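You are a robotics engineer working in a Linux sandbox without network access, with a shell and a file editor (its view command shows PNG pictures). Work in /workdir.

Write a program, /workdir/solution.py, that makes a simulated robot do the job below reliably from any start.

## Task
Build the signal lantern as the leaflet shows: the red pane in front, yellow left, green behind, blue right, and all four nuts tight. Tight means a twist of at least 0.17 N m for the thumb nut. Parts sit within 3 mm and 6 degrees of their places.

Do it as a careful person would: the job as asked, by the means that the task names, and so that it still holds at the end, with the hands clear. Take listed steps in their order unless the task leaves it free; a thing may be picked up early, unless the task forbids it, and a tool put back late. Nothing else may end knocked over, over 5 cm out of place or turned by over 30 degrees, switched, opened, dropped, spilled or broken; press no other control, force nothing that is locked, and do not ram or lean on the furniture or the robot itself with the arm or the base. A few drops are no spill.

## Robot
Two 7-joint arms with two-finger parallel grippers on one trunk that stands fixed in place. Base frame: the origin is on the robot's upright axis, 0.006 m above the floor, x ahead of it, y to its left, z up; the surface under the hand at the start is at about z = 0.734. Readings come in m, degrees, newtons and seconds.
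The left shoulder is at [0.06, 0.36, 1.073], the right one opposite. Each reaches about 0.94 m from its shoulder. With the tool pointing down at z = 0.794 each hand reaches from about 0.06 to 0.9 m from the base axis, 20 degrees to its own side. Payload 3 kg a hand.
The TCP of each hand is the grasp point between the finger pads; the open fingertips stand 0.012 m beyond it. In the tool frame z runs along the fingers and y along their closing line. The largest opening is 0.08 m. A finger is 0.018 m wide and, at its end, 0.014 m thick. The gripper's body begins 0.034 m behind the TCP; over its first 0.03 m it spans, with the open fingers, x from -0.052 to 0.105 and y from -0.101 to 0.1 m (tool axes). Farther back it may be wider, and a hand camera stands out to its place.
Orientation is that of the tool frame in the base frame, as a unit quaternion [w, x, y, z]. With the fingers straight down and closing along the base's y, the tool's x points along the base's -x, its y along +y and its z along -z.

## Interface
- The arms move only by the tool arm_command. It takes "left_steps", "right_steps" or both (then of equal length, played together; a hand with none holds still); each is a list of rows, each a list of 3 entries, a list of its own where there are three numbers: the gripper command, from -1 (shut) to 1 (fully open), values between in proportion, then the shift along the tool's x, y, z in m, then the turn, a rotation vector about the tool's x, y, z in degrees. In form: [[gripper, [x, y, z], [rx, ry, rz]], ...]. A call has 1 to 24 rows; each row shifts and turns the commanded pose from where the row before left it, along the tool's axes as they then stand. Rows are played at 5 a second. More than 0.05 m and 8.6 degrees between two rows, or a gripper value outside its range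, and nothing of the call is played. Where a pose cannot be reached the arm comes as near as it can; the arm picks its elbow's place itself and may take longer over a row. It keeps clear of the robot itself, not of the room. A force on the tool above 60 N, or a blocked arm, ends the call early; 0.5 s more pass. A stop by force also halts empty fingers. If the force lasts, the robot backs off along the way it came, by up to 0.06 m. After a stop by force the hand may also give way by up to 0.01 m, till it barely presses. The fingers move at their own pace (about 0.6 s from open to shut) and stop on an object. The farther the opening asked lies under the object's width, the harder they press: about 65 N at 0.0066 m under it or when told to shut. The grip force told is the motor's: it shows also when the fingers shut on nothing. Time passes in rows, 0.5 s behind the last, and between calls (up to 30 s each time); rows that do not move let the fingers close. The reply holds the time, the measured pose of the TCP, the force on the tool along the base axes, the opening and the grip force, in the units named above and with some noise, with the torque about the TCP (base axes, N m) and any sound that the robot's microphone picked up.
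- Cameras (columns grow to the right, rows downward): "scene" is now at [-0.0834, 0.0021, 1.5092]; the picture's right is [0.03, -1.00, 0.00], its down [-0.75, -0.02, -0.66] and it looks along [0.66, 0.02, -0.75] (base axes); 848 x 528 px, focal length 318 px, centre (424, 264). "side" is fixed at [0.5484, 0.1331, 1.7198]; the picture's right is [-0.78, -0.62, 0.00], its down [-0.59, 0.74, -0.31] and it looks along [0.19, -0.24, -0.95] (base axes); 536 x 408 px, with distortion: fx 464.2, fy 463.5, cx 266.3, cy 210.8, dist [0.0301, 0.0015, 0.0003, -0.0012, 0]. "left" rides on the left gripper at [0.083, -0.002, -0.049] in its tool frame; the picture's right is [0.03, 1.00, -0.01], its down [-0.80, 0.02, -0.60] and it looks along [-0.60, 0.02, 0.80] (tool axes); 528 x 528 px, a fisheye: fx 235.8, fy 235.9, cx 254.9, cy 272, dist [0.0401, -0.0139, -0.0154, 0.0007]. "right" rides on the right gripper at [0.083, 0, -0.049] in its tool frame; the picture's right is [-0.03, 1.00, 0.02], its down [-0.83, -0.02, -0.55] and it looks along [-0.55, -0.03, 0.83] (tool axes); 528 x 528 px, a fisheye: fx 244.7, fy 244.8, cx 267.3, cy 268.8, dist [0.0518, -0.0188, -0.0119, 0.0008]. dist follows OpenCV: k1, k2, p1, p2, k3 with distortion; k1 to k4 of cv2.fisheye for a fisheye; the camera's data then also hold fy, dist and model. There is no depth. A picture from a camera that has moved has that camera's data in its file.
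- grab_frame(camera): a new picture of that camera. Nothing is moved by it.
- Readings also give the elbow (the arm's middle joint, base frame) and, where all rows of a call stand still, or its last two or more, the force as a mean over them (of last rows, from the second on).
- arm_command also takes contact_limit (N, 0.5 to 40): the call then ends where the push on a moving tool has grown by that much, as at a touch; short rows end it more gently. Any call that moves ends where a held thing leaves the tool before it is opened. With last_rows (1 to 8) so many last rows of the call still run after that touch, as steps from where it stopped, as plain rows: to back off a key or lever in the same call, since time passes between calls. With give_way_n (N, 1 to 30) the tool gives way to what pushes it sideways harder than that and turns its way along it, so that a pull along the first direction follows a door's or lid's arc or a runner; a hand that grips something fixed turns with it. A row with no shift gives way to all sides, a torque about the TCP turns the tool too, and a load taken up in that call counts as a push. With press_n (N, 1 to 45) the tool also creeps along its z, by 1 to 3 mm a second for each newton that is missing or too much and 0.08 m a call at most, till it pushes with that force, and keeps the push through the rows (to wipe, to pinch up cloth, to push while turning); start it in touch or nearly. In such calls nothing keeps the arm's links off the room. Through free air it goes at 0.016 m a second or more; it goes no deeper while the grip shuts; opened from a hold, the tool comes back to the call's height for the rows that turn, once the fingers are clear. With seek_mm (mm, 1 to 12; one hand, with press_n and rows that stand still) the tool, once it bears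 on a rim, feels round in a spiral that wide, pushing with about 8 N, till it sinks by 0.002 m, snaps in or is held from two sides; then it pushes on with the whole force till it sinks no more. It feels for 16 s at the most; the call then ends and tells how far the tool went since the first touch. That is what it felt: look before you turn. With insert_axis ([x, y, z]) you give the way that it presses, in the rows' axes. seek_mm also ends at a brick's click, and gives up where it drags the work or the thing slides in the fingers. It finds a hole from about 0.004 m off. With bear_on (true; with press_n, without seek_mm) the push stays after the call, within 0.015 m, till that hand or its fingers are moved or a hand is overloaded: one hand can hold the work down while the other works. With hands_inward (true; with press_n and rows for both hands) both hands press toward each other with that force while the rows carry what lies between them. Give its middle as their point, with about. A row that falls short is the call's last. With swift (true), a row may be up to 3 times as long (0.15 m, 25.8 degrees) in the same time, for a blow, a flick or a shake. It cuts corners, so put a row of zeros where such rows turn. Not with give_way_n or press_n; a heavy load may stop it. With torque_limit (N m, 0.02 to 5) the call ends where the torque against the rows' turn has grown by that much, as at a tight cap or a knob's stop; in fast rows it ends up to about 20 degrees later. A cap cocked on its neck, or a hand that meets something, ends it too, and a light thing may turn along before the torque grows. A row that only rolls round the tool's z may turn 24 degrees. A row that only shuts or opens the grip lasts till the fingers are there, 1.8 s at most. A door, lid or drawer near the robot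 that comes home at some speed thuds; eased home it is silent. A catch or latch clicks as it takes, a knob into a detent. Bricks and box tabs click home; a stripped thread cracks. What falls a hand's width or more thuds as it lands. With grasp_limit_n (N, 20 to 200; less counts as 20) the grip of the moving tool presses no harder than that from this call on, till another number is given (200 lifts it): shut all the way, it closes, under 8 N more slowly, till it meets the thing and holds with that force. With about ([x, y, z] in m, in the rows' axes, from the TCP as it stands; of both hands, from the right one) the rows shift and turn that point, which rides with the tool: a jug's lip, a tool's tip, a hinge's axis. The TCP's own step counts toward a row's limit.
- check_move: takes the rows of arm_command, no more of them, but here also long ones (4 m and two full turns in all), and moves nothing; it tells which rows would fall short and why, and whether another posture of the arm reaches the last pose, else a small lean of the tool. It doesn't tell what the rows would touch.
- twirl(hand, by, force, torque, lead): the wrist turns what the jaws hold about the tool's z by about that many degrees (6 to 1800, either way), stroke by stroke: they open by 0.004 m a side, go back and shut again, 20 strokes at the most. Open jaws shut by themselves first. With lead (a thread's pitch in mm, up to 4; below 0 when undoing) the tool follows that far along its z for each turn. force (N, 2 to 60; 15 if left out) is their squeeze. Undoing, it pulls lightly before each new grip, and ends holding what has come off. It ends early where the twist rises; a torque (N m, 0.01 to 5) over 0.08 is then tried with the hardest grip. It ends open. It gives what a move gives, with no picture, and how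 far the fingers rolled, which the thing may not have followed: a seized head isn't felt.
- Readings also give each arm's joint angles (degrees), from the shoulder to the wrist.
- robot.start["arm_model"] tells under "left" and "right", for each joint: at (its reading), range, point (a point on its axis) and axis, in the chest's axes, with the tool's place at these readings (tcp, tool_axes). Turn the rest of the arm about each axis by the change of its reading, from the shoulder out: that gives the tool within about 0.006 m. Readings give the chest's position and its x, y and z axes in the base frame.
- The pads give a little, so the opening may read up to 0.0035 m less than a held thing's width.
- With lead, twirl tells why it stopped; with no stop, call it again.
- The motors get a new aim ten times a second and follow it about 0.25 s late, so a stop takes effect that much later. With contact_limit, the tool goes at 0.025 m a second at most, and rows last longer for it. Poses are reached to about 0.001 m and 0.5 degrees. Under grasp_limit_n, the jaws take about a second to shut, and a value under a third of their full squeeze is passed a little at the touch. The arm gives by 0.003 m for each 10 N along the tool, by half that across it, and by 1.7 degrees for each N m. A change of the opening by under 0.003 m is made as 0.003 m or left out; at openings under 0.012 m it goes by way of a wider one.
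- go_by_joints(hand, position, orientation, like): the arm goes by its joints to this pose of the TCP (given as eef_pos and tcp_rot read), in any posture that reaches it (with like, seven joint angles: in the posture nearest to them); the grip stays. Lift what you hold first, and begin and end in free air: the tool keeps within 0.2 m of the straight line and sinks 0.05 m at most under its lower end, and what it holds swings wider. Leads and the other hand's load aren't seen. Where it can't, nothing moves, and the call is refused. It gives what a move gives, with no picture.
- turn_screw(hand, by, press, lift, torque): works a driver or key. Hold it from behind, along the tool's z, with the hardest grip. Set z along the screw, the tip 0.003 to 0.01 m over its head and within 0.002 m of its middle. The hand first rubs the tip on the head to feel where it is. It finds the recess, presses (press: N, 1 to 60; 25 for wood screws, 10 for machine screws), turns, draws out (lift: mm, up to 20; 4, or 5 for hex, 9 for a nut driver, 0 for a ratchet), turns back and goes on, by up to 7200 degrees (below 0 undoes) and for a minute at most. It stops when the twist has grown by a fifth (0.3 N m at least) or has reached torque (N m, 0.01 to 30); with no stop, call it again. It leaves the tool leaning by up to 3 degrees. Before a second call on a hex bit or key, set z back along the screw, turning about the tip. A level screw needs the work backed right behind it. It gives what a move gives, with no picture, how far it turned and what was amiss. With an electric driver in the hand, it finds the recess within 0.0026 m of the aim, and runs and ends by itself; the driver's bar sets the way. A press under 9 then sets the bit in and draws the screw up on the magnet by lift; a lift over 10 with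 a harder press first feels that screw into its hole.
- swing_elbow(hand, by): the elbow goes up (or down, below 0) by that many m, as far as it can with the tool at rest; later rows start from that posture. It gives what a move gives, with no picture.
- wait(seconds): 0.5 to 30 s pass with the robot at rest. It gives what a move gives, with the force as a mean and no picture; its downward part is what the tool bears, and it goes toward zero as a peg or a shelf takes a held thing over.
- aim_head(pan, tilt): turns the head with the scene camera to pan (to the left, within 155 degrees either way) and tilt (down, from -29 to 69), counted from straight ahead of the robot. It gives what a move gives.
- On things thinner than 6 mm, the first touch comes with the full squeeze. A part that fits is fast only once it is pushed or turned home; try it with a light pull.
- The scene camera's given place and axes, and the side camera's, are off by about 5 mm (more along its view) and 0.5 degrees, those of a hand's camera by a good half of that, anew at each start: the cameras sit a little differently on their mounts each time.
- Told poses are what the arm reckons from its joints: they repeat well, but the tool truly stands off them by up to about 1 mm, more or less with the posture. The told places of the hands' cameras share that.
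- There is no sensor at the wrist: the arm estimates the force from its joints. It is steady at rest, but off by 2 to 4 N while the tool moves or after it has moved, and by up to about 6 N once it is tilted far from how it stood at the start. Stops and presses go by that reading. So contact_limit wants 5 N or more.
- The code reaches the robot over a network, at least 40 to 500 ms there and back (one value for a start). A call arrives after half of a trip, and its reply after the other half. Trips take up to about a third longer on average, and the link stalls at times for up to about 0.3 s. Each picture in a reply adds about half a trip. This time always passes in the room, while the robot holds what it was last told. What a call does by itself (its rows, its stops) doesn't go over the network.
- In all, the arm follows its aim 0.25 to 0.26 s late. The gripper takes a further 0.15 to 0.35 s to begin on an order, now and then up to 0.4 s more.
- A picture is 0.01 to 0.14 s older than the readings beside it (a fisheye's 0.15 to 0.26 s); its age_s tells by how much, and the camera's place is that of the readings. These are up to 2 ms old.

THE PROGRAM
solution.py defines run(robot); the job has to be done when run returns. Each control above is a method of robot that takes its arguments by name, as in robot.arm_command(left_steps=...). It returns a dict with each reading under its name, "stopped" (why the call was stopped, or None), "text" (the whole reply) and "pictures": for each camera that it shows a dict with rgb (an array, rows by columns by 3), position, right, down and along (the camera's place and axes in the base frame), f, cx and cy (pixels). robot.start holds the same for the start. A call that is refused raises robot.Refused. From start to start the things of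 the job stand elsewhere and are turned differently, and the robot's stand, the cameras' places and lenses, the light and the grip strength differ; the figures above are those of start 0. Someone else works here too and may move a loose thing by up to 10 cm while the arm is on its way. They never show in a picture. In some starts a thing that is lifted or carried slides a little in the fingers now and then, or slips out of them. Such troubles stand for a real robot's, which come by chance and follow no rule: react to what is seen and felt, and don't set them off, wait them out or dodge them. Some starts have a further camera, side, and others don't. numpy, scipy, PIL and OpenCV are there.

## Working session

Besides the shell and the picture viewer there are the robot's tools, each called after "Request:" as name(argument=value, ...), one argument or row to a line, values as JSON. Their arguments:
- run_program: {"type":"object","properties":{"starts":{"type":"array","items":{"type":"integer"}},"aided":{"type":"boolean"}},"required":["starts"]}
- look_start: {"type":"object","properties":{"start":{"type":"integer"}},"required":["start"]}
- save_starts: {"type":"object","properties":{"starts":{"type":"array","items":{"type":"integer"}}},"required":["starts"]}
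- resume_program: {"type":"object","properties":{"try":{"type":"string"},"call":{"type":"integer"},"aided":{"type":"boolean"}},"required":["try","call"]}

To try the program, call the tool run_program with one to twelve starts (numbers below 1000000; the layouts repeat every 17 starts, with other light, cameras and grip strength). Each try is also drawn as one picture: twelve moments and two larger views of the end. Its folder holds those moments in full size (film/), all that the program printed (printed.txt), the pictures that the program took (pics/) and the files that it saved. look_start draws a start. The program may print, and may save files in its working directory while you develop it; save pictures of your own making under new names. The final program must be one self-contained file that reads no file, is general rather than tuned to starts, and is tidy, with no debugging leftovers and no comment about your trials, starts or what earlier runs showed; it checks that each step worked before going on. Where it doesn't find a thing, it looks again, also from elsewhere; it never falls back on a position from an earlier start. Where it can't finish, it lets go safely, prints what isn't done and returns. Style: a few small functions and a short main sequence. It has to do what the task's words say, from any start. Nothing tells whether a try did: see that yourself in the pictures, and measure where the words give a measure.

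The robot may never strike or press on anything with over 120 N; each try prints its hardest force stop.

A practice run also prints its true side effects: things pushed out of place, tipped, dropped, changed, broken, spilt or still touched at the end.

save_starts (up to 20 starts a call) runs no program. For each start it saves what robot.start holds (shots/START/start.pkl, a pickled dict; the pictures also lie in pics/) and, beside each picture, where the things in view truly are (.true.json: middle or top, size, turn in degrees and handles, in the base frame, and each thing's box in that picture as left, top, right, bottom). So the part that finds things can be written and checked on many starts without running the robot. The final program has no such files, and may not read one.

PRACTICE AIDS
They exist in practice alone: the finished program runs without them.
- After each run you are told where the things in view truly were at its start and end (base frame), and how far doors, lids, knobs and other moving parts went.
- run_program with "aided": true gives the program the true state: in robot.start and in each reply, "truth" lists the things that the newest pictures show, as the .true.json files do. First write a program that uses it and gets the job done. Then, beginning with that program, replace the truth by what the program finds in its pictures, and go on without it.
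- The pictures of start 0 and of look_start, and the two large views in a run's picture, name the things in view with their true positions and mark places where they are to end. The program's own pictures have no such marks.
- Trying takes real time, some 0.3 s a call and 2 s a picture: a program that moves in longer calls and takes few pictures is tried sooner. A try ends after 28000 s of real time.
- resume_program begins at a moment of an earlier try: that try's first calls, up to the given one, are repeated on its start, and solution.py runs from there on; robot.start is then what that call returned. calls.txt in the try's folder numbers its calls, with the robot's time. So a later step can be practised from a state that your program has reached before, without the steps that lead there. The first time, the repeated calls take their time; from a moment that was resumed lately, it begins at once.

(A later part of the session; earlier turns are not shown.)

View /workdir/pics/a.png

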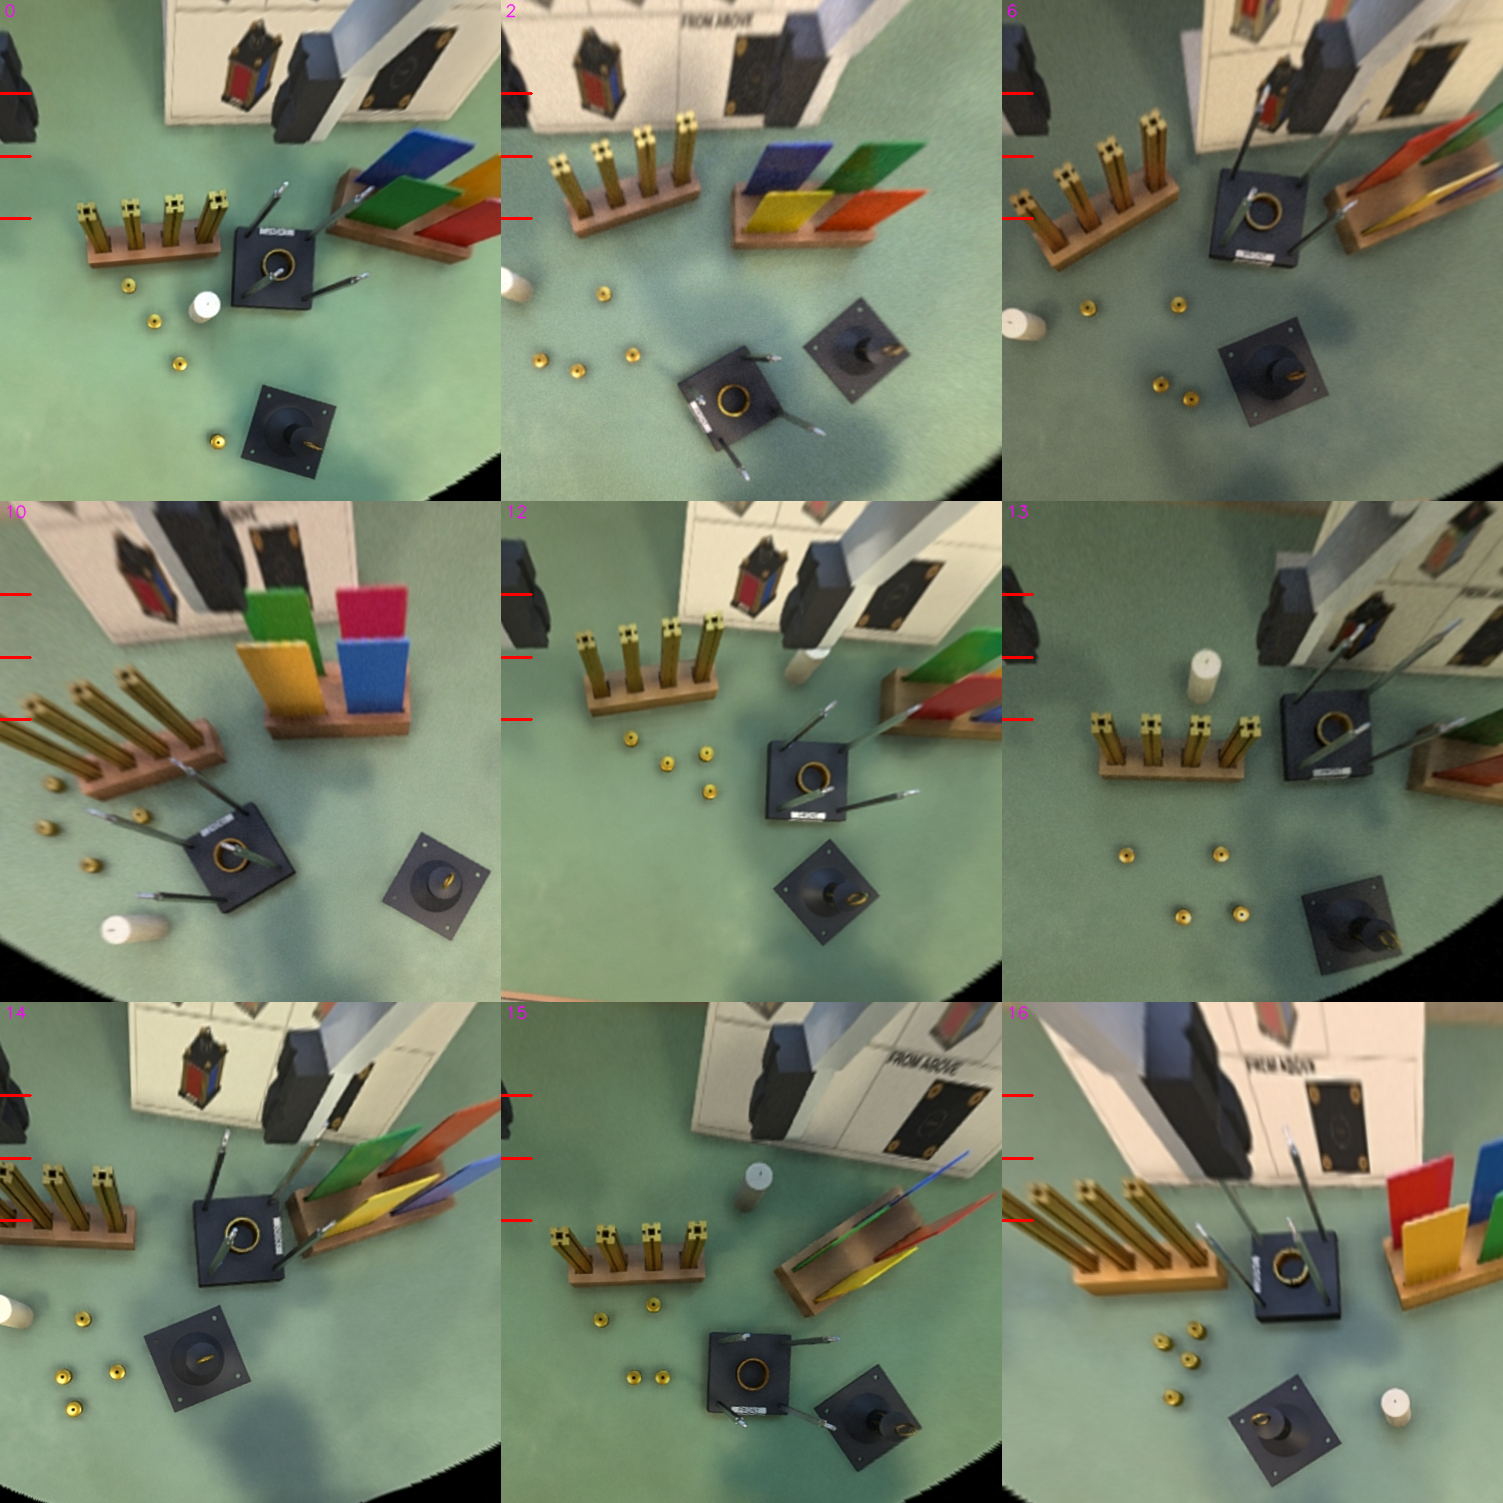

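```bash
cd /workdir && ls && wc -l src/* dev/* && cat mk.sh rs.sh && cat src/10_geometry.py src/20_camera.py
```

```text
__pycache__
dev
mk.sh
pics
rs.sh
runs
shots
solution.py
src
start0
tools_truth.py
  103 src/10_geometry.py
  295 src/20_camera.py
  177 src/30_parts.py
  131 src/40_hand.py
  155 src/50_bench.py
  279 src/60_steps.py
    1 dev/cal9.pkl
   14 dev/d1.py
   24 dev/d2.py
   48 dev/dbg.py
   23 dev/e1.py
   22 dev/e2.py
   23 dev/embed.py
   73 dev/lib0.py
   13 dev/m.py
   23 dev/mont.py
   46 dev/show.py
    8 dev/t1.py
   20 dev/t10.py
   17 dev/t11.py
   27 dev/t12.py
   32 dev/t2.py
   36 dev/t3.py
   14 dev/t4.py
   41 dev/t5.py
   12 dev/t6.py
   32 dev/t7.py
   19 dev/t8.py
   20 dev/t9.py
 1728 total
#!/bin/bash
# development build: sources plus logging
cd /workdir; cat src/[1-5]*.py dev/dbg.py src/[6-9]*.py $@ > solution.py; python3 -m py_compile solution.py && echo built
#!/bin/bash
cd /workdir; python3 dev/embed.py $1 $2 > /tmp/embed.py; ./mk.sh /tmp/embed.py $3
import copy
import dataclasses
import functools
import itertools

import cv2
import numpy as np
from scipy import ndimage, stats
from scipy.spatial import ConvexHull
from scipy.spatial.transform import Rotation

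MM = 0.001
UP = np.array([0.0, 0.0, 1.0])
CORNERS = ((1, 1), (-1, 1), (-1, -1), (1, -1))
QUARTERS = (0, 90, 180, 270)
GAMMA = 1.6
AREA = np.array([(0.28, -0.64), (0.96, 0.6)])  # the part of the table that is searched, x and y

# Colours, by the logarithms of green, red / green and blue / green, counted from the table's.
TINTS = {
    "table": lambda g, r, b: (g > -0.6) & (abs(r + 0.02) < 0.14) & (abs(b - 0.02) < 0.17),
    "dark": lambda g, r, b: (g < -0.4) & (b > 0.03) & (r > -0.05) & (r < 0.4),
    "white": lambda g, r, b: (g > -0.2) & (r > 0.05) & (r < 0.4) & (b > -0.12),
    "brass": lambda g, r, b: (r - b > 0.35) & (b < -0.12) & (r > 0.05) & (r < 0.75),
    "wood": lambda g, r, b: (r > 0.22) & (r < 0.75) & (b < 0.05),
    "red": lambda g, r, b: r > 0.62,
    "yellow": lambda g, r, b: (b < -0.45) & (r > 0.1) & (r < 0.72),
    "green": lambda g, r, b: (r + b < -0.32) & (r < 0.08),
    "blue": lambda g, r, b: (b - r > 0.33) & (b > 0.35),
}


class Trouble(Exception):
    """A step has not worked."""


# ---------------------------------------------------------------- geometry

def turn(vector):
    """Rotation matrix of a rotation vector in degrees."""
    return cv2.Rodrigues(np.radians(np.asarray(vector, float)))[0]


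def turn_of(matrix):
    return Rotation.from_matrix(matrix).as_rotvec(degrees=True)


def about_z(degrees):
    return turn([0, 0, degrees])


def yaw_of(matrix):
    return np.degrees(np.arctan2(matrix[1, 0], matrix[0, 0]))


def tilt_of(matrix):
    return np.degrees(np.arccos(np.clip(matrix[2, 2], -1, 1)))


def wrap(degrees, period=360):
    return (degrees + period / 2) % period - period / 2


def norm(v):
    return np.linalg.norm(v, axis=-1)


def unit(v):
    return v / (norm(v)[..., None] + 1e-12)


def pointing_down(yaw, pitch=0.0, lean=0.0):
    """Tool axes with the fingers down and the hand's camera looking toward yaw."""
    return about_z(yaw) @ turn([lean, 0, 0]) @ turn([0, 180 - pitch, 0])


class Pose:
    """Axes R (as columns) and origin p."""

    def __init__(self, R=None, p=(0, 0, 0)):
        self.R = np.eye(3) if R is None else np.array(R, float)
        self.p = np.array(p, float)

    def __matmul__(self, other):
        return Pose(self.R @ other.R, self.R @ other.p + self.p)

    def inverse(self):
        return Pose(self.R.T, -self.R.T @ self.p)

    def outer(self, points):
        return np.asarray(points, float) @ self.R.T + self.p

    def inner(self, points):
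        return (np.asarray(points, float) - self.p) @ self.R

    def moved(self, shift=(0, 0, 0), degrees=(0, 0, 0)):
        """Shifted along, and turned in place about, the outer axes."""
        return Pose(turn(degrees) @ self.R, self.p + shift)

    def raised(self, height):
        return Pose(self.R, self.p + height * UP)


# ---------------------------------------------------------------- pictures

class View:
    """A picture, its lens and the pose of its camera."""

    def __init__(self, picture):
        self.rgb = picture["rgb"].astype(np.float32)
        self.focal = np.array([picture["f"], picture.get("fy", picture["f"])])
        self.centre = np.array([picture["cx"], picture["cy"]]) - 0.5
        self.fisheye = picture["dist"] if picture.get("model") == "fisheye" else None
        u, _, vt = np.linalg.svd(np.column_stack([picture[k] for k in ("right", "down", "along")]))
        self.told = self.pose = Pose(u @ vt, picture["position"])
        self.screens = []  # the hands, which hide what is behind them
        self.tones = np.log(cv2.GaussianBlur(self.rgb, (0, 0), 0.8) + 10)

    def corrected(self, error):
        other = copy.copy(self)
        other.pose = self.told @ error
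        return other

    def shifted(self, shift):
        return self.corrected(self.told.inverse() @ self.pose.moved(shift))

    def pixels(self, points):
        c = self.pose.inner(points)
        if self.fisheye is None:
            gain = 1 / np.maximum(c[..., 2], 1e-6)
        else:
            radius = np.hypot(c[..., 0], c[..., 1]) + 1e-12
            angle = np.minimum(np.arctan2(radius, c[..., 2]), 1.3)
            gain = angle * np.polyval([*self.fisheye[::-1], 1], angle ** 2) / radius
        return self.centre + self.focal * c[..., :2] * gain[..., None]

    def rays(self, pixels):
        xy = (np.asarray(pixels, float) - self.centre) / self.focal
        radius = norm(xy)
        angle = np.arctan(radius)
        if self.fisheye is not None:
            for _ in range(8):
                angle = radius / np.polyval([*self.fisheye[::-1], 1], np.minimum(angle, 1.3) ** 2)
        rays = np.concatenate([unit(xy) * np.sin(angle)[..., None], np.cos(angle)[..., None]], -1)
        return rays @ self.pose.R.T

    def on_level(self, pixels, z):
        rays = self.rays(pixels)
        return self.pose.p + rays * (z - self.pose.p[2]) / np.minimum(rays[..., 2:], -0.05)

    def colours(self, pixels, image=None, how=cv2.INTER_LINEAR):
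        """The picture's values at a 2D array of pixel places."""
        image = self.rgb if image is None else image
        return cv2.remap(image, pixels.astype(np.float32), None, how, borderMode=cv2.BORDER_REPLICATE)

    def balance(self, level):
        """Counts the tones from the table's, so that light and white balance drop out."""
        pixels = np.stack(np.meshgrid(*(np.arange(0, n, 8) for n in self.rgb.shape[1::-1])), -1).reshape(-1, 2)
        points = self.on_level(pixels, level)
        on_table = np.all((points[:, :2] > AREA[0]) & (points[:, :2] < AREA[1]), axis=1) & self.shows(points)
        tones = self.tones[pixels[on_table, 1], pixels[on_table, 0]]
        if len(tones) > 20:
            green = tones @ (-1, 1.5, -0.5)
            self.tones = self.tones - np.median(tones[green >= np.percentile(green, 25)], axis=0)

    def tinted(self, points, tint):
        """Whether the picture has that tint at a 2D array of points."""
        red, green, blue = np.moveaxis(self.colours(self.pixels(points), self.tones), -1, 0)
        return TINTS[tint](green, red - green, blue - green)

    def shows(self, points, things=()):
        """Which points lie in the picture and behind neither a hand nor one of the things."""
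        pixels = self.pixels(points)
        good = np.all((pixels > 5) & (pixels < np.array(self.rgb.shape[1::-1]) - 6), axis=-1)
        if self.fisheye is not None:
            good &= norm(pixels - self.centre) < 0.47 * self.rgb.shape[0]
        for thing in [*things, *self.screens]:
            if good.any():
                good[good] = ~thing.hides(points[good], self.pose.p)
        return good


class Shape:
    """A model in mm: solids that hide what is behind them, and edges that show in a picture.

    An edge's tone is the way in which the logarithm of the colour changes toward its inner side.
    Solids without a tone have no edges.
    """

    def __init__(self, spacing=2.0):
        self.spacing = spacing
        self.boxes, self.drums, self.flanks = [], [], []
        self.samples = np.zeros((0, 6, 3))  # place, direction, inward, tone and the two faces' normals

    def _add(self, *columns):
        self.samples = np.concatenate([self.samples, np.stack(np.broadcast_arrays(*columns), 1)])

    def _between(self, a, b):
        count = max(1, int(norm(b - a) / self.spacing + 0.37))
        return a + np.outer((np.arange(count) + 1) / (count + 1), b - a)

    def _round(self, radius):
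        angle = np.linspace(0, 2 * np.pi, max(16, int(6.3 * radius / self.spacing)), endpoint=False)
        return np.column_stack([np.cos(angle), np.sin(angle), 0 * angle])

    def box(self, x, y, half_x, half_y, low, high, tone=None, along=(0, 1, 2), trim=0.0):
        middle, half = np.array([x, y, (low + high) / 2]), np.array([half_x, half_y, (high - low) / 2])
        self.boxes.append((middle - half, middle + half))
        for axis, (i, j) in itertools.product(along if tone is not None else (), CORNERS):
            way, first, second = np.roll(np.eye(3), -axis, 0) * [[1], [i], [j]]
            centre, arm = middle + (first + second) * half, way * (half[axis] - trim)
            self._add(self._between(centre - arm, centre + arm), way, -first - second, tone, first, second)
        return self

    def drum(self, x, y, radius, low, high, tone=None, ends=(-1, 1)):
        self.drums.append((x, y, radius, low, high))
        if tone is not None:
            self.flanks.append((self._between(np.array([x, y, low]), np.array([x, y, high])), radius, tone))
            self.rims(x, y, radius, low, high, tone, ends)
        return self

    def rims(self, x, y, radius, low, high, tone, ends=(-1, 1), wall=1):
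        """The rims of a drum or, with wall = -1, of a hole."""
        out = self._round(radius)
        for end in ends:
            places = np.array([x, y, high if end > 0 else low]) + radius * out
            self._add(places, np.cross(UP, out), -end * UP - wall * out, tone, end * UP, wall * out)
        return self

    def spot(self, radius, z, tone):
        """A round mark about the axis."""
        out = self._round(radius)
        self._add(z * UP + radius * out, np.cross(UP, out), -out, tone, UP, -UP)
        return self

    def border(self, a, b, inward, tone, turns=(0,)):
        """A straight edge of a mark, repeated at those turns about z."""
        for R in map(about_z, turns):
            self._add(self._between(R @ a, R @ b), unit(R @ b - R @ a), R @ inward, tone, UP, -UP)
        return self

    def outline(self, eye):
        """Place, direction, inward and tone of the samples that are outlines or marks from eye."""
        facing = np.einsum("nfk,nk->nf", self.samples[:, 4:], eye - self.samples[:, 0]) > 0
        parts = [self.samples[facing[:, 0] != facing[:, 1], :4]]
        for axis, radius, tone in self.flanks:
            offset = (eye - axis[0])[:2]
            spread = np.arccos(min(1.0, radius / (norm(offset) + 1e-9)))
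            for angle in np.arctan2(offset[1], offset[0]) + np.array([-spread, spread]):
                out = np.array([np.cos(angle), np.sin(angle), 0])
                parts.append(np.stack(np.broadcast_arrays(axis + radius * out, UP, -out, tone), 1))
        return np.concatenate(parts).transpose(1, 0, 2)

    def hides(self, points, eye, margin):
        """Which lines of sight from eye to the points pass through a solid grown by margin."""
        way = points - eye
        way[np.abs(way) < 1e-9] = 1e-9
        hidden = np.zeros(len(points), bool)
        for low, high in np.array(self.boxes, float):
            a, b = (low - margin - eye) / way, (high + margin - eye) / way
            hidden |= np.maximum(np.minimum(a, b).max(1), 0) < np.minimum(np.maximum(a, b).min(1), 1)
        flat = (way[:, :2] ** 2).sum(1)
        for x, y, radius, low, high in self.drums:
            offset = eye[:2] - (x, y)
            middle = -(way[:, :2] @ offset) / flat
            half = np.sqrt(np.maximum(middle ** 2 - (offset @ offset - (radius + margin) ** 2) / flat, 0))
            a, b = (low - margin - eye[2]) / way[:, 2], (high + margin - eye[2]) / way[:, 2]
            enter = np.maximum(np.maximum(middle - half, np.minimum(a, b)), 0)
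            hidden |= enter < np.minimum(np.minimum(middle + half, np.maximum(a, b)), 1)
        return hidden

    def distance(self, points):
        """From each point to the nearest solid."""
        gaps = [norm(np.maximum(np.maximum(low - points, points - high), 0))
                for low, high in np.array(self.boxes, float)]
        for x, y, radius, low, high in self.drums:
            across = np.maximum(norm(points[:, :2] - (x, y)) - radius, 0)
            gaps.append(np.hypot(across, np.maximum(np.maximum(low - points[:, 2], points[:, 2] - high), 0)))
        return np.min(gaps, axis=0)

    def frame(self):
        """Points along all edges of the solids."""
        wires = Shape(6.0)
        for low, high in self.boxes:
            wires.box(*((low + high) / 2)[:2], *((high - low) / 2)[:2], low[2], high[2], STEEL, trim=-3)
        for drum in self.drums:
            wires.rims(*drum, STEEL)
        return wires.samples[:, 0]


class Thing:
    """A shape at a pose; size is the length in m of one model mm."""

    def __init__(self, name, shape, pose, size=MM):
        self.name, self.shape, self.pose, self.size = name, shape, pose, size

    def at(self, pose):
        return Thing(self.name, self.shape, pose, self.size)

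    def point(self, local):
        return self.pose.outer(np.asarray(local, float) * self.size)

    def local(self, points):
        return self.pose.inner(points) / self.size

    def hides(self, points, eye, margin=0.8):
        return self.shape.hides(self.local(points), self.local(eye), margin)

    def distance(self, points):
        return self.shape.distance(self.local(points)) * self.size

    def gap(self, others):
        """The least distance to any of the other things."""
        own = self.point(self.shape.frame)
        return min([min(other.distance(own).min(), self.distance(other.point(other.shape.frame)).min())
                    for other in others], default=1.0)


class Outline:
    """The samples of a thing's edges that a view can show, with their inward normals in the picture."""

    def __init__(self, view, thing, others):
        local, ways, inward, tone = thing.shape.outline(thing.local(view.pose.p))
        points = thing.point(local)
        pixels = view.pixels(points)
        along = view.pixels(thing.point(local + 0.1 * ways)) - pixels
        normal = unit(along[:, ::-1] * (1, -1))
        normal[((view.pixels(thing.point(local + 0.1 * inward)) - pixels) * normal).sum(1) < 0] *= -1
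        length = norm(along) * 10 * thing.shape.spacing
        own = ~thing.hides(points, view.pose.p, -0.05) & (length > 0.2)
        keep = own & view.shows(points, others)
        self.local, self.pixels, self.normal, self.tone = local[keep], pixels[keep], normal[keep], tone[keep]
        self.share = np.minimum(length[keep] / 3, 1)
        self.visible = keep.sum() / max(own.sum(), 1)


class Edges(Outline):
    """Where the picture shows those edges, searched within reach pixels of the model's."""

    def __init__(self, view, thing, others, reach):
        super().__init__(view, thing, others)
        self.offset, self.strength = self._search(view, reach) if len(self.local) else np.zeros((2, 0))
        self.found = self.pixels + self.offset[:, None] * self.normal
        self.weight = self.share * np.clip((self.strength - 3) / 15, 0, 1)

    def _search(self, view, reach):
        steps = np.arange(-reach - 3, reach + 3.1, 0.5)
        places = self.pixels[:, None] + steps[None, :, None] * self.normal[:, None]
        along = self.normal[:, None, ::-1] * (1, -1)
        profile = np.maximum(sum(view.colours(places + k * along, how=cv2.INTER_CUBIC) for k in (-1, 0, 1)) / 3, 0)
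        change = ndimage.gaussian_filter1d(np.log(profile + 10), 1.5, axis=1, order=1)
        level = profile.mean(axis=(1, 2), keepdims=True) + 10
        light = level / GAMMA * (profile / level) ** GAMMA  # a lens blurs light, not grey values
        slope = 2 * norm(ndimage.gaussian_filter1d(light, 1.2, axis=1, order=1))
        peak = (slope >= np.roll(slope, 1, 1)) & (slope > np.roll(slope, -1, 1)) & (np.abs(steps) <= reach)
        peak &= (change * self.tone[:, None]).sum(2) >= 0
        best = np.argmax(peak * slope * np.exp(-(steps / reach) ** 2), axis=1).clip(1, len(steps) - 2)
        rows = np.arange(len(best))
        before, top, after = (slope[rows, best + k] for k in (-1, 0, 1))
        between = 0.5 * (after - before) / np.maximum(2 * top - before - after, 1e-6)
        return steps[best] + 0.5 * between.clip(-1, 1), top * peak[rows, best]

    def misses(self, view, thing):
        return ((view.pixels(thing.point(self.local)) - self.found) * self.normal).sum(1)


def agreement(edges, within=1.0):
    """The part of the model's visible edges that the pictures bear out."""
    hit = sum((e.share * (e.strength > 6) * (np.abs(e.offset) < within)).sum() for e in edges)
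    return hit / max(sum(e.share.sum() for e in edges), 5)


def fit(sightings, spread, reaches=(5, 3, 2, 1.5), start=None):
    """The numbers x for which the (view, thing, others) of sightings(x) match their pictures best.

    spread is how far each number is expected to lie from zero. Also gives the edges found.
    """
    spread = np.asarray(spread, float)
    x = np.zeros(len(spread)) if start is None else np.array(start, float)
    for reach in reaches:
        edges = [Edges(*sighting, reach) for sighting in sightings(x)]

        def misses(values):
            return np.concatenate([e.misses(*s[:2]) for e, s in zip(edges, sightings(values))])

        now = misses(x)
        slopes = np.column_stack([(misses(x + 1e-3 * step) - now) / 1e-3 for step in np.diag(spread)])
        trust = np.concatenate([e.weight for e in edges])
        change = np.zeros(len(x))
        for width in np.geomspace(reach, 0.3 * reach, 8):
            weight = trust / (1 + ((now + slopes @ change) / width) ** 2) ** 2
            weighted = slopes.T * weight
            change = -np.linalg.solve(weighted @ slopes + np.eye(len(x)), weighted @ now + x / spread)
        x = x + change * spread
    return x, [Edges(*sighting, 2.5) for sighting in sightings(x)]
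```

```bash
cd /workdir && cat src/30_parts.py src/40_hand.py
```

```text
# ---------------------------------------------------------------- the kit, in model mm

DARK, BRASS, WAX, WOOD, STEEL = np.array([(-0.3, -0.5, -0.2), (0.7, 0.3, -1), (1.6, -1, 0), (1, -0.8, -0.2), (0, 0, 0)])
PANES = {  # the side of the base, as x and y, and the tone
    "yellow": (-1, 0, (0.5, 0.5, -1)),
    "green": (0, 1, (-0.6, 1, -0.5)),
    "red": (0, -1, (1, -0.8, -0.2)),
    "blue": (1, 0, (-0.5, -0.5, 1)),
}
PLATE, ROD, RACK_FLOOR = 63.5, 48.15, 6.0
PLATE_TOP, RING_TOP, POST_TOP, ROOF_TOP, THREAD_TOP, STUD_TOP = 15.1, 26.1, 116.6, 118.8, 123.5, 128.0


def circle(radius, z, count):
    angle = np.linspace(0, 2 * np.pi, count, endpoint=False)
    return np.column_stack([radius * np.cos(angle), radius * np.sin(angle), z + 0 * angle])


def base_shape():
    """The plate's edges are bevelled; the FRONT label lies toward -y."""
    shape = Shape(2.5).box(0, 0, PLATE, PLATE, 2.1, 12.9, DARK, (0, 1), 2)
    for i, j in CORNERS:
        shape.box(i * ROD, j * ROD, 3.7, 3.7, PLATE_TOP, 110, STEEL, (2,))
        shape.drum(i * ROD, j * ROD, 3.5, 110, 116).drum(i * ROD, j * ROD, 2.5, 116, STUD_TOP, STEEL, ())
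    shape.drum(0, 0, 24.2, PLATE_TOP, 26).spot(24.2, RING_TOP, -DARK).spot(21.4, RING_TOP, DARK)
    for side in (-1, 1):
        shape.border((side * 27, -62, PLATE_TOP), (side * 27, -52.2, PLATE_TOP), (-side, 0, 0), -DARK)
    return shape.border((-27, -52.2, PLATE_TOP), (27, -52.2, PLATE_TOP), (0, -1, 0), -DARK)


def post_shape():
    shape = Shape().box(0, 0, 10.45, 10.45, 0, 101, BRASS)
    for side in (-1, 1):
        shape.border((10.45, side * 2.1, 0), (10.45, side * 2.1, 101), (0, -side, 0), DARK, QUARTERS)
    return shape.border((4.05, -4.05, 101), (4.05, 4.05, 101), (-1, 0, 0), DARK, QUARTERS)


def roof_shape():
    """The loop on the chimney lies along x."""
    shape = Shape(2.0).box(0, 0, PLATE, PLATE, 0, 2, DARK, (0, 1), 1)
    shape.drum(0, 0, 36, 2, 8).drum(0, 0, 28, 8, 16).drum(0, 0, 20, 16, 41).drum(0, 0, 22.5, 40, 45)
    shape.drum(0, 0, 14, 45, 50).box(0, 0, 12, 2, 50, 72.3)
    for i, j in CORNERS:
        shape.rims(i * ROD, j * ROD, 3, 0, 2, DARK, wall=-1)
    return shape


@dataclasses.dataclass
class Kind:
    """How one sort of thing looks, is held and is fitted."""

    shape: Shape
    tint: str
    core: np.ndarray    # points that show the tint however the thing is turned about z
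    repeat: int         # degrees after which its outline is the same; 0 if it is round
    same: int = 0       # degrees after which it suits its place again
    mark: tuple = None  # points and their tint, which tell like outlines apart
    floor: float = 0    # the height at which it stands when loose
    hold: float = 0     # the height of the TCP over its foot
    width: float = 0    # between the pads
    places: list = ()   # x, y, z and yaw on the base
    entry: float = 0    # how far over its place it first meets the lantern


KINDS = {
    "base": Kind(base_shape(), "dark", circle(40, PLATE_TOP, 8), 90, 360, hold=29, width=48.4,
                 mark=([(x, -57.5, PLATE_TOP) for x in range(-24, 25, 3)], "white")),
    "roof": Kind(roof_shape(), "dark", circle(48, 2, 8), 90, 180, hold=43, width=43,
                 mark=(circle(10.3, 0, 16)[:9, [0, 2, 1]] + (0, 0, 60.3), "brass"),
                 places=[(0, 0, POST_TOP, 0)], entry=STUD_TOP - POST_TOP),
    **{colour: Kind(Shape().box(0, 0, 40.35, 1.45, 0, 99, np.array(tone), (0, 2), 3), colour,
                    np.outer((70, 80, 90), UP), 180, 180, floor=RACK_FLOOR, hold=90, width=3,
                    places=[(x * ROD, y * ROD, PLATE_TOP, 90 * x)], entry=POST_TOP - PLATE_TOP)
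       for colour, (x, y, tone) in PANES.items()},
    "pane rack": Kind(Shape(3).box(0, 0, 107.7, 46.3, 0, 25, WOOD, (0, 1), 3), "wood", circle(12, 25, 6), 180),
    "post rack": Kind(Shape(3).box(0, 0, 103.8, 27, 0, 23, WOOD, (0, 1), 3), "wood", circle(20, 23, 8), 180),
    "post": Kind(post_shape(), "brass", np.vstack([45 * UP, 65 * UP, circle(7, 80, 4), circle(7, 92, 4)]), 90, 90,
                 floor=RACK_FLOOR, hold=90, width=21,
                 places=[(i * ROD, j * ROD, PLATE_TOP, 0) for i, j in CORNERS], entry=STUD_TOP - PLATE_TOP),
    "candle": Kind(Shape().drum(0, 0, 19.1, 0, 50.4, WAX), "white", circle(10, 50, 4), 0, hold=43, width=38.2,
                   places=[(0, 0, PLATE_TOP, 0)], entry=RING_TOP - PLATE_TOP),
    "nut": Kind(Shape(1.0).drum(0, 0, 11.3, 4.5, 13, BRASS).drum(0, 0, 6, 0, 4.5).spot(2.4, 14.3, DARK), "brass",
                circle(7, 13, 6), 0, hold=15, width=22.3,
                places=[(i * ROD, j * ROD, THREAD_TOP, 0) for i, j in CORNERS], entry=STUD_TOP - THREAD_TOP),
}


# ---------------------------------------------------------------- finding things

def grid(low, high, step, z):
    return np.stack(np.meshgrid(np.arange(low[0], high[0], step), np.arange(low[1], high[1], step), [z],
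                                indexing="ij"), -1)[:, :, 0]


def tint_share(views, points, tint, others=()):
    """For each row of points, the part of their sightings that has the tint."""
    seen = [view.shows(points, others) for view in views]
    hits = sum((view.tinted(points, tint) & shown).sum(-1) for view, shown in zip(views, seen))
    return hits / np.maximum(sum(shown.sum(-1) for shown in seen), 0.6 * points.shape[1])


def largest_patch(views, tint, low, high, level):
    """The x and y of the largest patch on that level which has the tint."""
    points = grid(low, high, 6 * MM, level)
    tinted = tint_share(views, points.reshape(-1, 1, 3), tint).reshape(points.shape[:2]) > 0.55
    patches = ndimage.label(ndimage.binary_opening(tinted))[0]
    if not patches.any():
        raise Trouble(f"nothing with the tint '{tint}' is to be seen")
    return points[patches == 1 + np.argmax(np.bincount(patches.ravel())[1:]), :2]


def contrast(views, thing, shifts, others):
    """From 0 to 1 for each shift of the thing: how well its outline stands out in the pictures."""
    total, count = np.zeros(len(shifts)), 0.0
    for view in views:
        outline = Outline(view, thing, others)
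        some = np.flatnonzero(outline.tone.any(1))
        if outline.visible < 0.3 or len(some) < 8:
            continue
        some = some[::1 + len(some) // 70]
        pixels = view.pixels(thing.point(outline.local[some]) + shifts[:, None])
        inner, outer = (view.colours(pixels + k * outline.normal[some], view.tones) for k in (1.5, -1.5))
        change = ((inner - outer) * outline.tone[some]).sum(-1)
        total += outline.visible * np.average(np.clip(change / 0.25, -0.5, 1), axis=1, weights=outline.share[some])
        count += outline.visible
    return total / max(count, 0.6)


def refine(thing, views, others=(), spread=(4, 4, 0.01, 0.01, 0.01, 5), reaches=(4, 2.5, 1.5, 1.5)):
    """The thing moved to where the pictures show it, and how well they bear it out."""
    def moved(x):
        return thing.at(thing.pose.moved(x[:3] * MM, x[3:]))

    x, edges = fit(lambda x: [(view, moved(x), others) for view in views], spread, reaches)
    return moved(x), agreement(edges)


def rated(thing, views, others):
    """A score from 0 to 1 for how much the pictures look like the thing, and the thing refined."""
    kind = KINDS[thing.name]
    thing, borne_out = refine(thing, views, others, reaches=(6, 4, 2.5, 1.5, 1.5))
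    tint = tint_share(views, thing.point(kind.core)[None], kind.tint, others)[0]
    return (contrast(views, thing, np.zeros((1, 3)), others)[0] + 2 * borne_out + tint) / 4, thing


def faced(thing, views):
    """The thing turned so that its mark lies where the pictures show it, and by how much that wins."""
    points, tint = KINDS[thing.name].mark
    turned = [thing.at(thing.pose @ Pose(about_z(90 * k))) for k in range(4)]
    shares = tint_share(views, np.array([t.point(points) for t in turned]), tint)
    return turned[np.argmax(shares)], np.diff(np.sort(shares)[[1, 3]])[0]


def search(model, views, others, low, high, repeat, tile=0.03):
    """The likeliest poses of the model, turned about z and shifted into a rectangle, best first."""
    kind = KINDS[model.name]
    spots, core = grid(low, high, 2.5 * MM, 0), model.point(kind.core)
    hits = sum(view.tinted(spots + point, kind.tint).astype(int) for view in views for point in core[::2])
    spots = spots[hits >= 2]
    if not len(spots):
        return []
    shares = np.concatenate([tint_share(views, some[:, None] + core, kind.tint, others)
                             for some in np.array_split(spots, 1 + len(spots) // 20000)])
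    spots = spots[shares >= max(0.3, 0.6 * shares.max())]
    tiles = np.floor(spots[:, :2] / tile) @ (1000, 1)
    found = []
    for number in np.unique(tiles):
        some = spots[tiles == number]
        middle = some.mean(0)
        near = sorted(views, key=lambda view: norm(view.pose.p[:2] - middle[:2]))[:3]
        things = [model.at(Pose(about_z(yaw), middle) @ model.pose) for yaw in np.arange(0, repeat or 1, 5)]
        scores = np.array([contrast(near, thing, some - middle, others) for thing in things])
        which, where = np.unravel_index(np.argmax(scores), scores.shape)
        found.append((scores.max(), things[which].at(things[which].pose.moved(some[where] - middle)), near))
    return sorted(found, key=lambda entry: -entry[0])


# ---------------------------------------------------------------- the hands

STILL = [0.0, 0.0, 0.0]
CRUISE = 245  # a height of the TCP, in model mm, at which a carried part clears everything


def gripper_shape(opening, camera=None):
    """The gripper in mm in the tool's frame; with the camera's place also the camera and the wrist."""
    shape = Shape().box(0, 0, 21, 103, -100, -33)
    for side in (-1, 1):
        shape.box(0, side * (opening / 2 + 7), 9.5, 7.5, -9, 12)
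        shape.box(0, side * (opening / 2 + 14), 10.5, 7, -20, -5)
        shape.box(0, side * (opening / 2 + 19), 11, 8, -35, -18)
    if camera is not None:
        shape.box(camera[0] + 6, camera[1], 21, 17, camera[2] - 32, camera[2] + 8)
        shape.box(50, 0, 30, 12, -100, -65).box(-36, 0, 16, 22, -90, -42)
        shape.drum(0, 0, 34, -106, -70).drum(0, 0, 60, -250, -106)
    return shape


class Hand:
    """One arm with its gripper and camera. held is the part in it, posed in the tool's frame."""

    def __init__(self, robot, side):
        self.robot, self.side = robot, side
        self.sign = 1 if side == "left" else -1
        self.shoulder = np.add(robot.start["chest position"], robot.start["arm_model"][side]["point"][0])
        self.read(robot.start)
        self.aim, self.width = self.pose, self.opening
        self.camera_error, self.held = Pose(), None
        self.camera = self.pose.inner(robot.start["pictures"][side]["position"])

    def read(self, reply):
        w, x, y, z = reply[self.side + "_tcp_rot"]
        self.pose = Pose(Rotation.from_quat([x, y, z, w]).as_matrix(), reply[self.side + "_eef_pos"])
        self.force = np.array(reply[self.side + "_ft_force"])
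        self.torque = np.array(reply[self.side + "_ft_torque"])
        self.opening = reply[self.side + "_opening"]
        self.reply = reply

    def look(self):
        view = View(self.robot.grab_frame(camera=self.side)["pictures"][self.side])
        view.screens.append(Thing("hand", gripper_shape(self.opening / MM), self.pose))
        return view.corrected(self.camera_error)

    def body(self, pose, opening):
        return Thing("hand", gripper_shape(opening / MM, self.camera / MM), pose)

    def load(self):
        """The held part where it now is."""
        return self.held.at(self.pose @ self.held.pose)

    def heading(self, pose):
        """The tool's yaw, counted so that it lies nearest to the middle of the last joint's range."""
        middle = np.degrees(np.arctan2(*(pose.p - self.shoulder)[1::-1])) - self.sign * 45
        offset = wrap(np.degrees(np.arctan2(-pose.R[0, 1], pose.R[1, 1])) - middle)
        return middle + offset, offset

    def spare(self, pose):
        """How much farther the arm could stretch at that pose."""
        wrist = pose.p - 0.207 * pose.R[:, 2] - self.shoulder
        along = wrist @ pose.R[:, 2]
        return 0.719 - np.hypot(norm(wrist - along * pose.R[:, 2]) - 0.088, along)

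    def reaches(self, pose, spare=0.005):
        return self.spare(pose) > spare and abs(self.heading(pose)[1]) < 140

    def within_reach(self, pose, spare=0.005):
        """The pose, drawn toward the shoulder as far as needed."""
        while self.spare(pose) < spare:
            pose = pose.moved(0.002 * unit((self.shoulder - pose.p) * (1, 1, 0.05)))
        return pose

    def rows_to(self, target, speed):
        """Rows along a straight line, turning the way round that the last joint allows."""
        start = self.aim
        yaw = self.heading(target)[0] - self.heading(start)[0]
        rest = turn_of((about_z(yaw) @ start.R).T @ target.R)
        count = int(max(norm(target.p - start.p) / (speed / 5), (abs(yaw) + norm(rest)) / 8.4)) + 1
        rows = []
        for part in np.arange(1, count + 1) / count:
            pose = Pose(about_z(yaw * part) @ start.R @ turn(rest * part), start.p + part * (target.p - start.p))
            step = self.aim.inverse() @ pose
            rows.append([self.width / 0.04 - 1, step.p.tolist(), turn_of(step.R).tolist()])
            self.aim = pose
        return rows

    def play(self, rows, **options):
        """Plays the rows and tells whether all of them ran."""
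        for first in range(0, len(rows), 24):
            self.read(self.robot.arm_command(**{self.side + "_steps": rows[first:first + 24]}, **options))
            if self.reply["stopped"]:
                self.aim = self.pose
                return False
        return True

    def pause(self, count=2):
        return [[self.width / 0.04 - 1, STILL, STILL]] * count

    def go(self, *targets, speed=0.22):
        """Moves through free air."""
        if norm(self.aim.p - self.pose.p) > 2 * MM or norm(turn_of(self.aim.R.T @ self.pose.R)) > 1:
            self.aim = self.pose
        rows = [row for target in targets for row in self.rows_to(target, speed)]
        if not self.play(rows + self.pause(1)):
            raise Trouble(f"the {self.side} hand was stopped: {self.reply['stopped']}")

    def feel(self, target, speed, limit=7):
        """Moves until the push grows by limit; tells whether it got all the way."""
        return self.play(self.rows_to(target, speed), contact_limit=limit)

    def travel(self, target, height):
        """Up to the height, across, and down to the target."""
        ends = [self.within_reach(pose.raised(max(height - pose.p[2], 0))) for pose in (self.aim, target)]
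        self.go(*ends, target)

    def settle(self, target, within=0.25 * MM):
        """Comes to rest close to the target; the joints stick, so each correction takes a new run-up."""
        aim = target
        for _ in range(7):
            self.go(aim.moved((-2.5 * MM, self.sign * 2.5 * MM, 3 * MM)), aim)
            miss, twist = target.p - self.pose.p, turn_of(target.R @ self.pose.R.T)
            if norm(miss[:2]) < within and abs(miss[2]) < 0.8 * MM and norm(twist) < 0.3:
                break
            aim = aim.moved(0.8 * miss, 0.7 * twist)

    def jaws(self, width, **options):
        self.width = float(np.clip(width, 0, 0.08))
        self.play(self.pause(2), **options)
```

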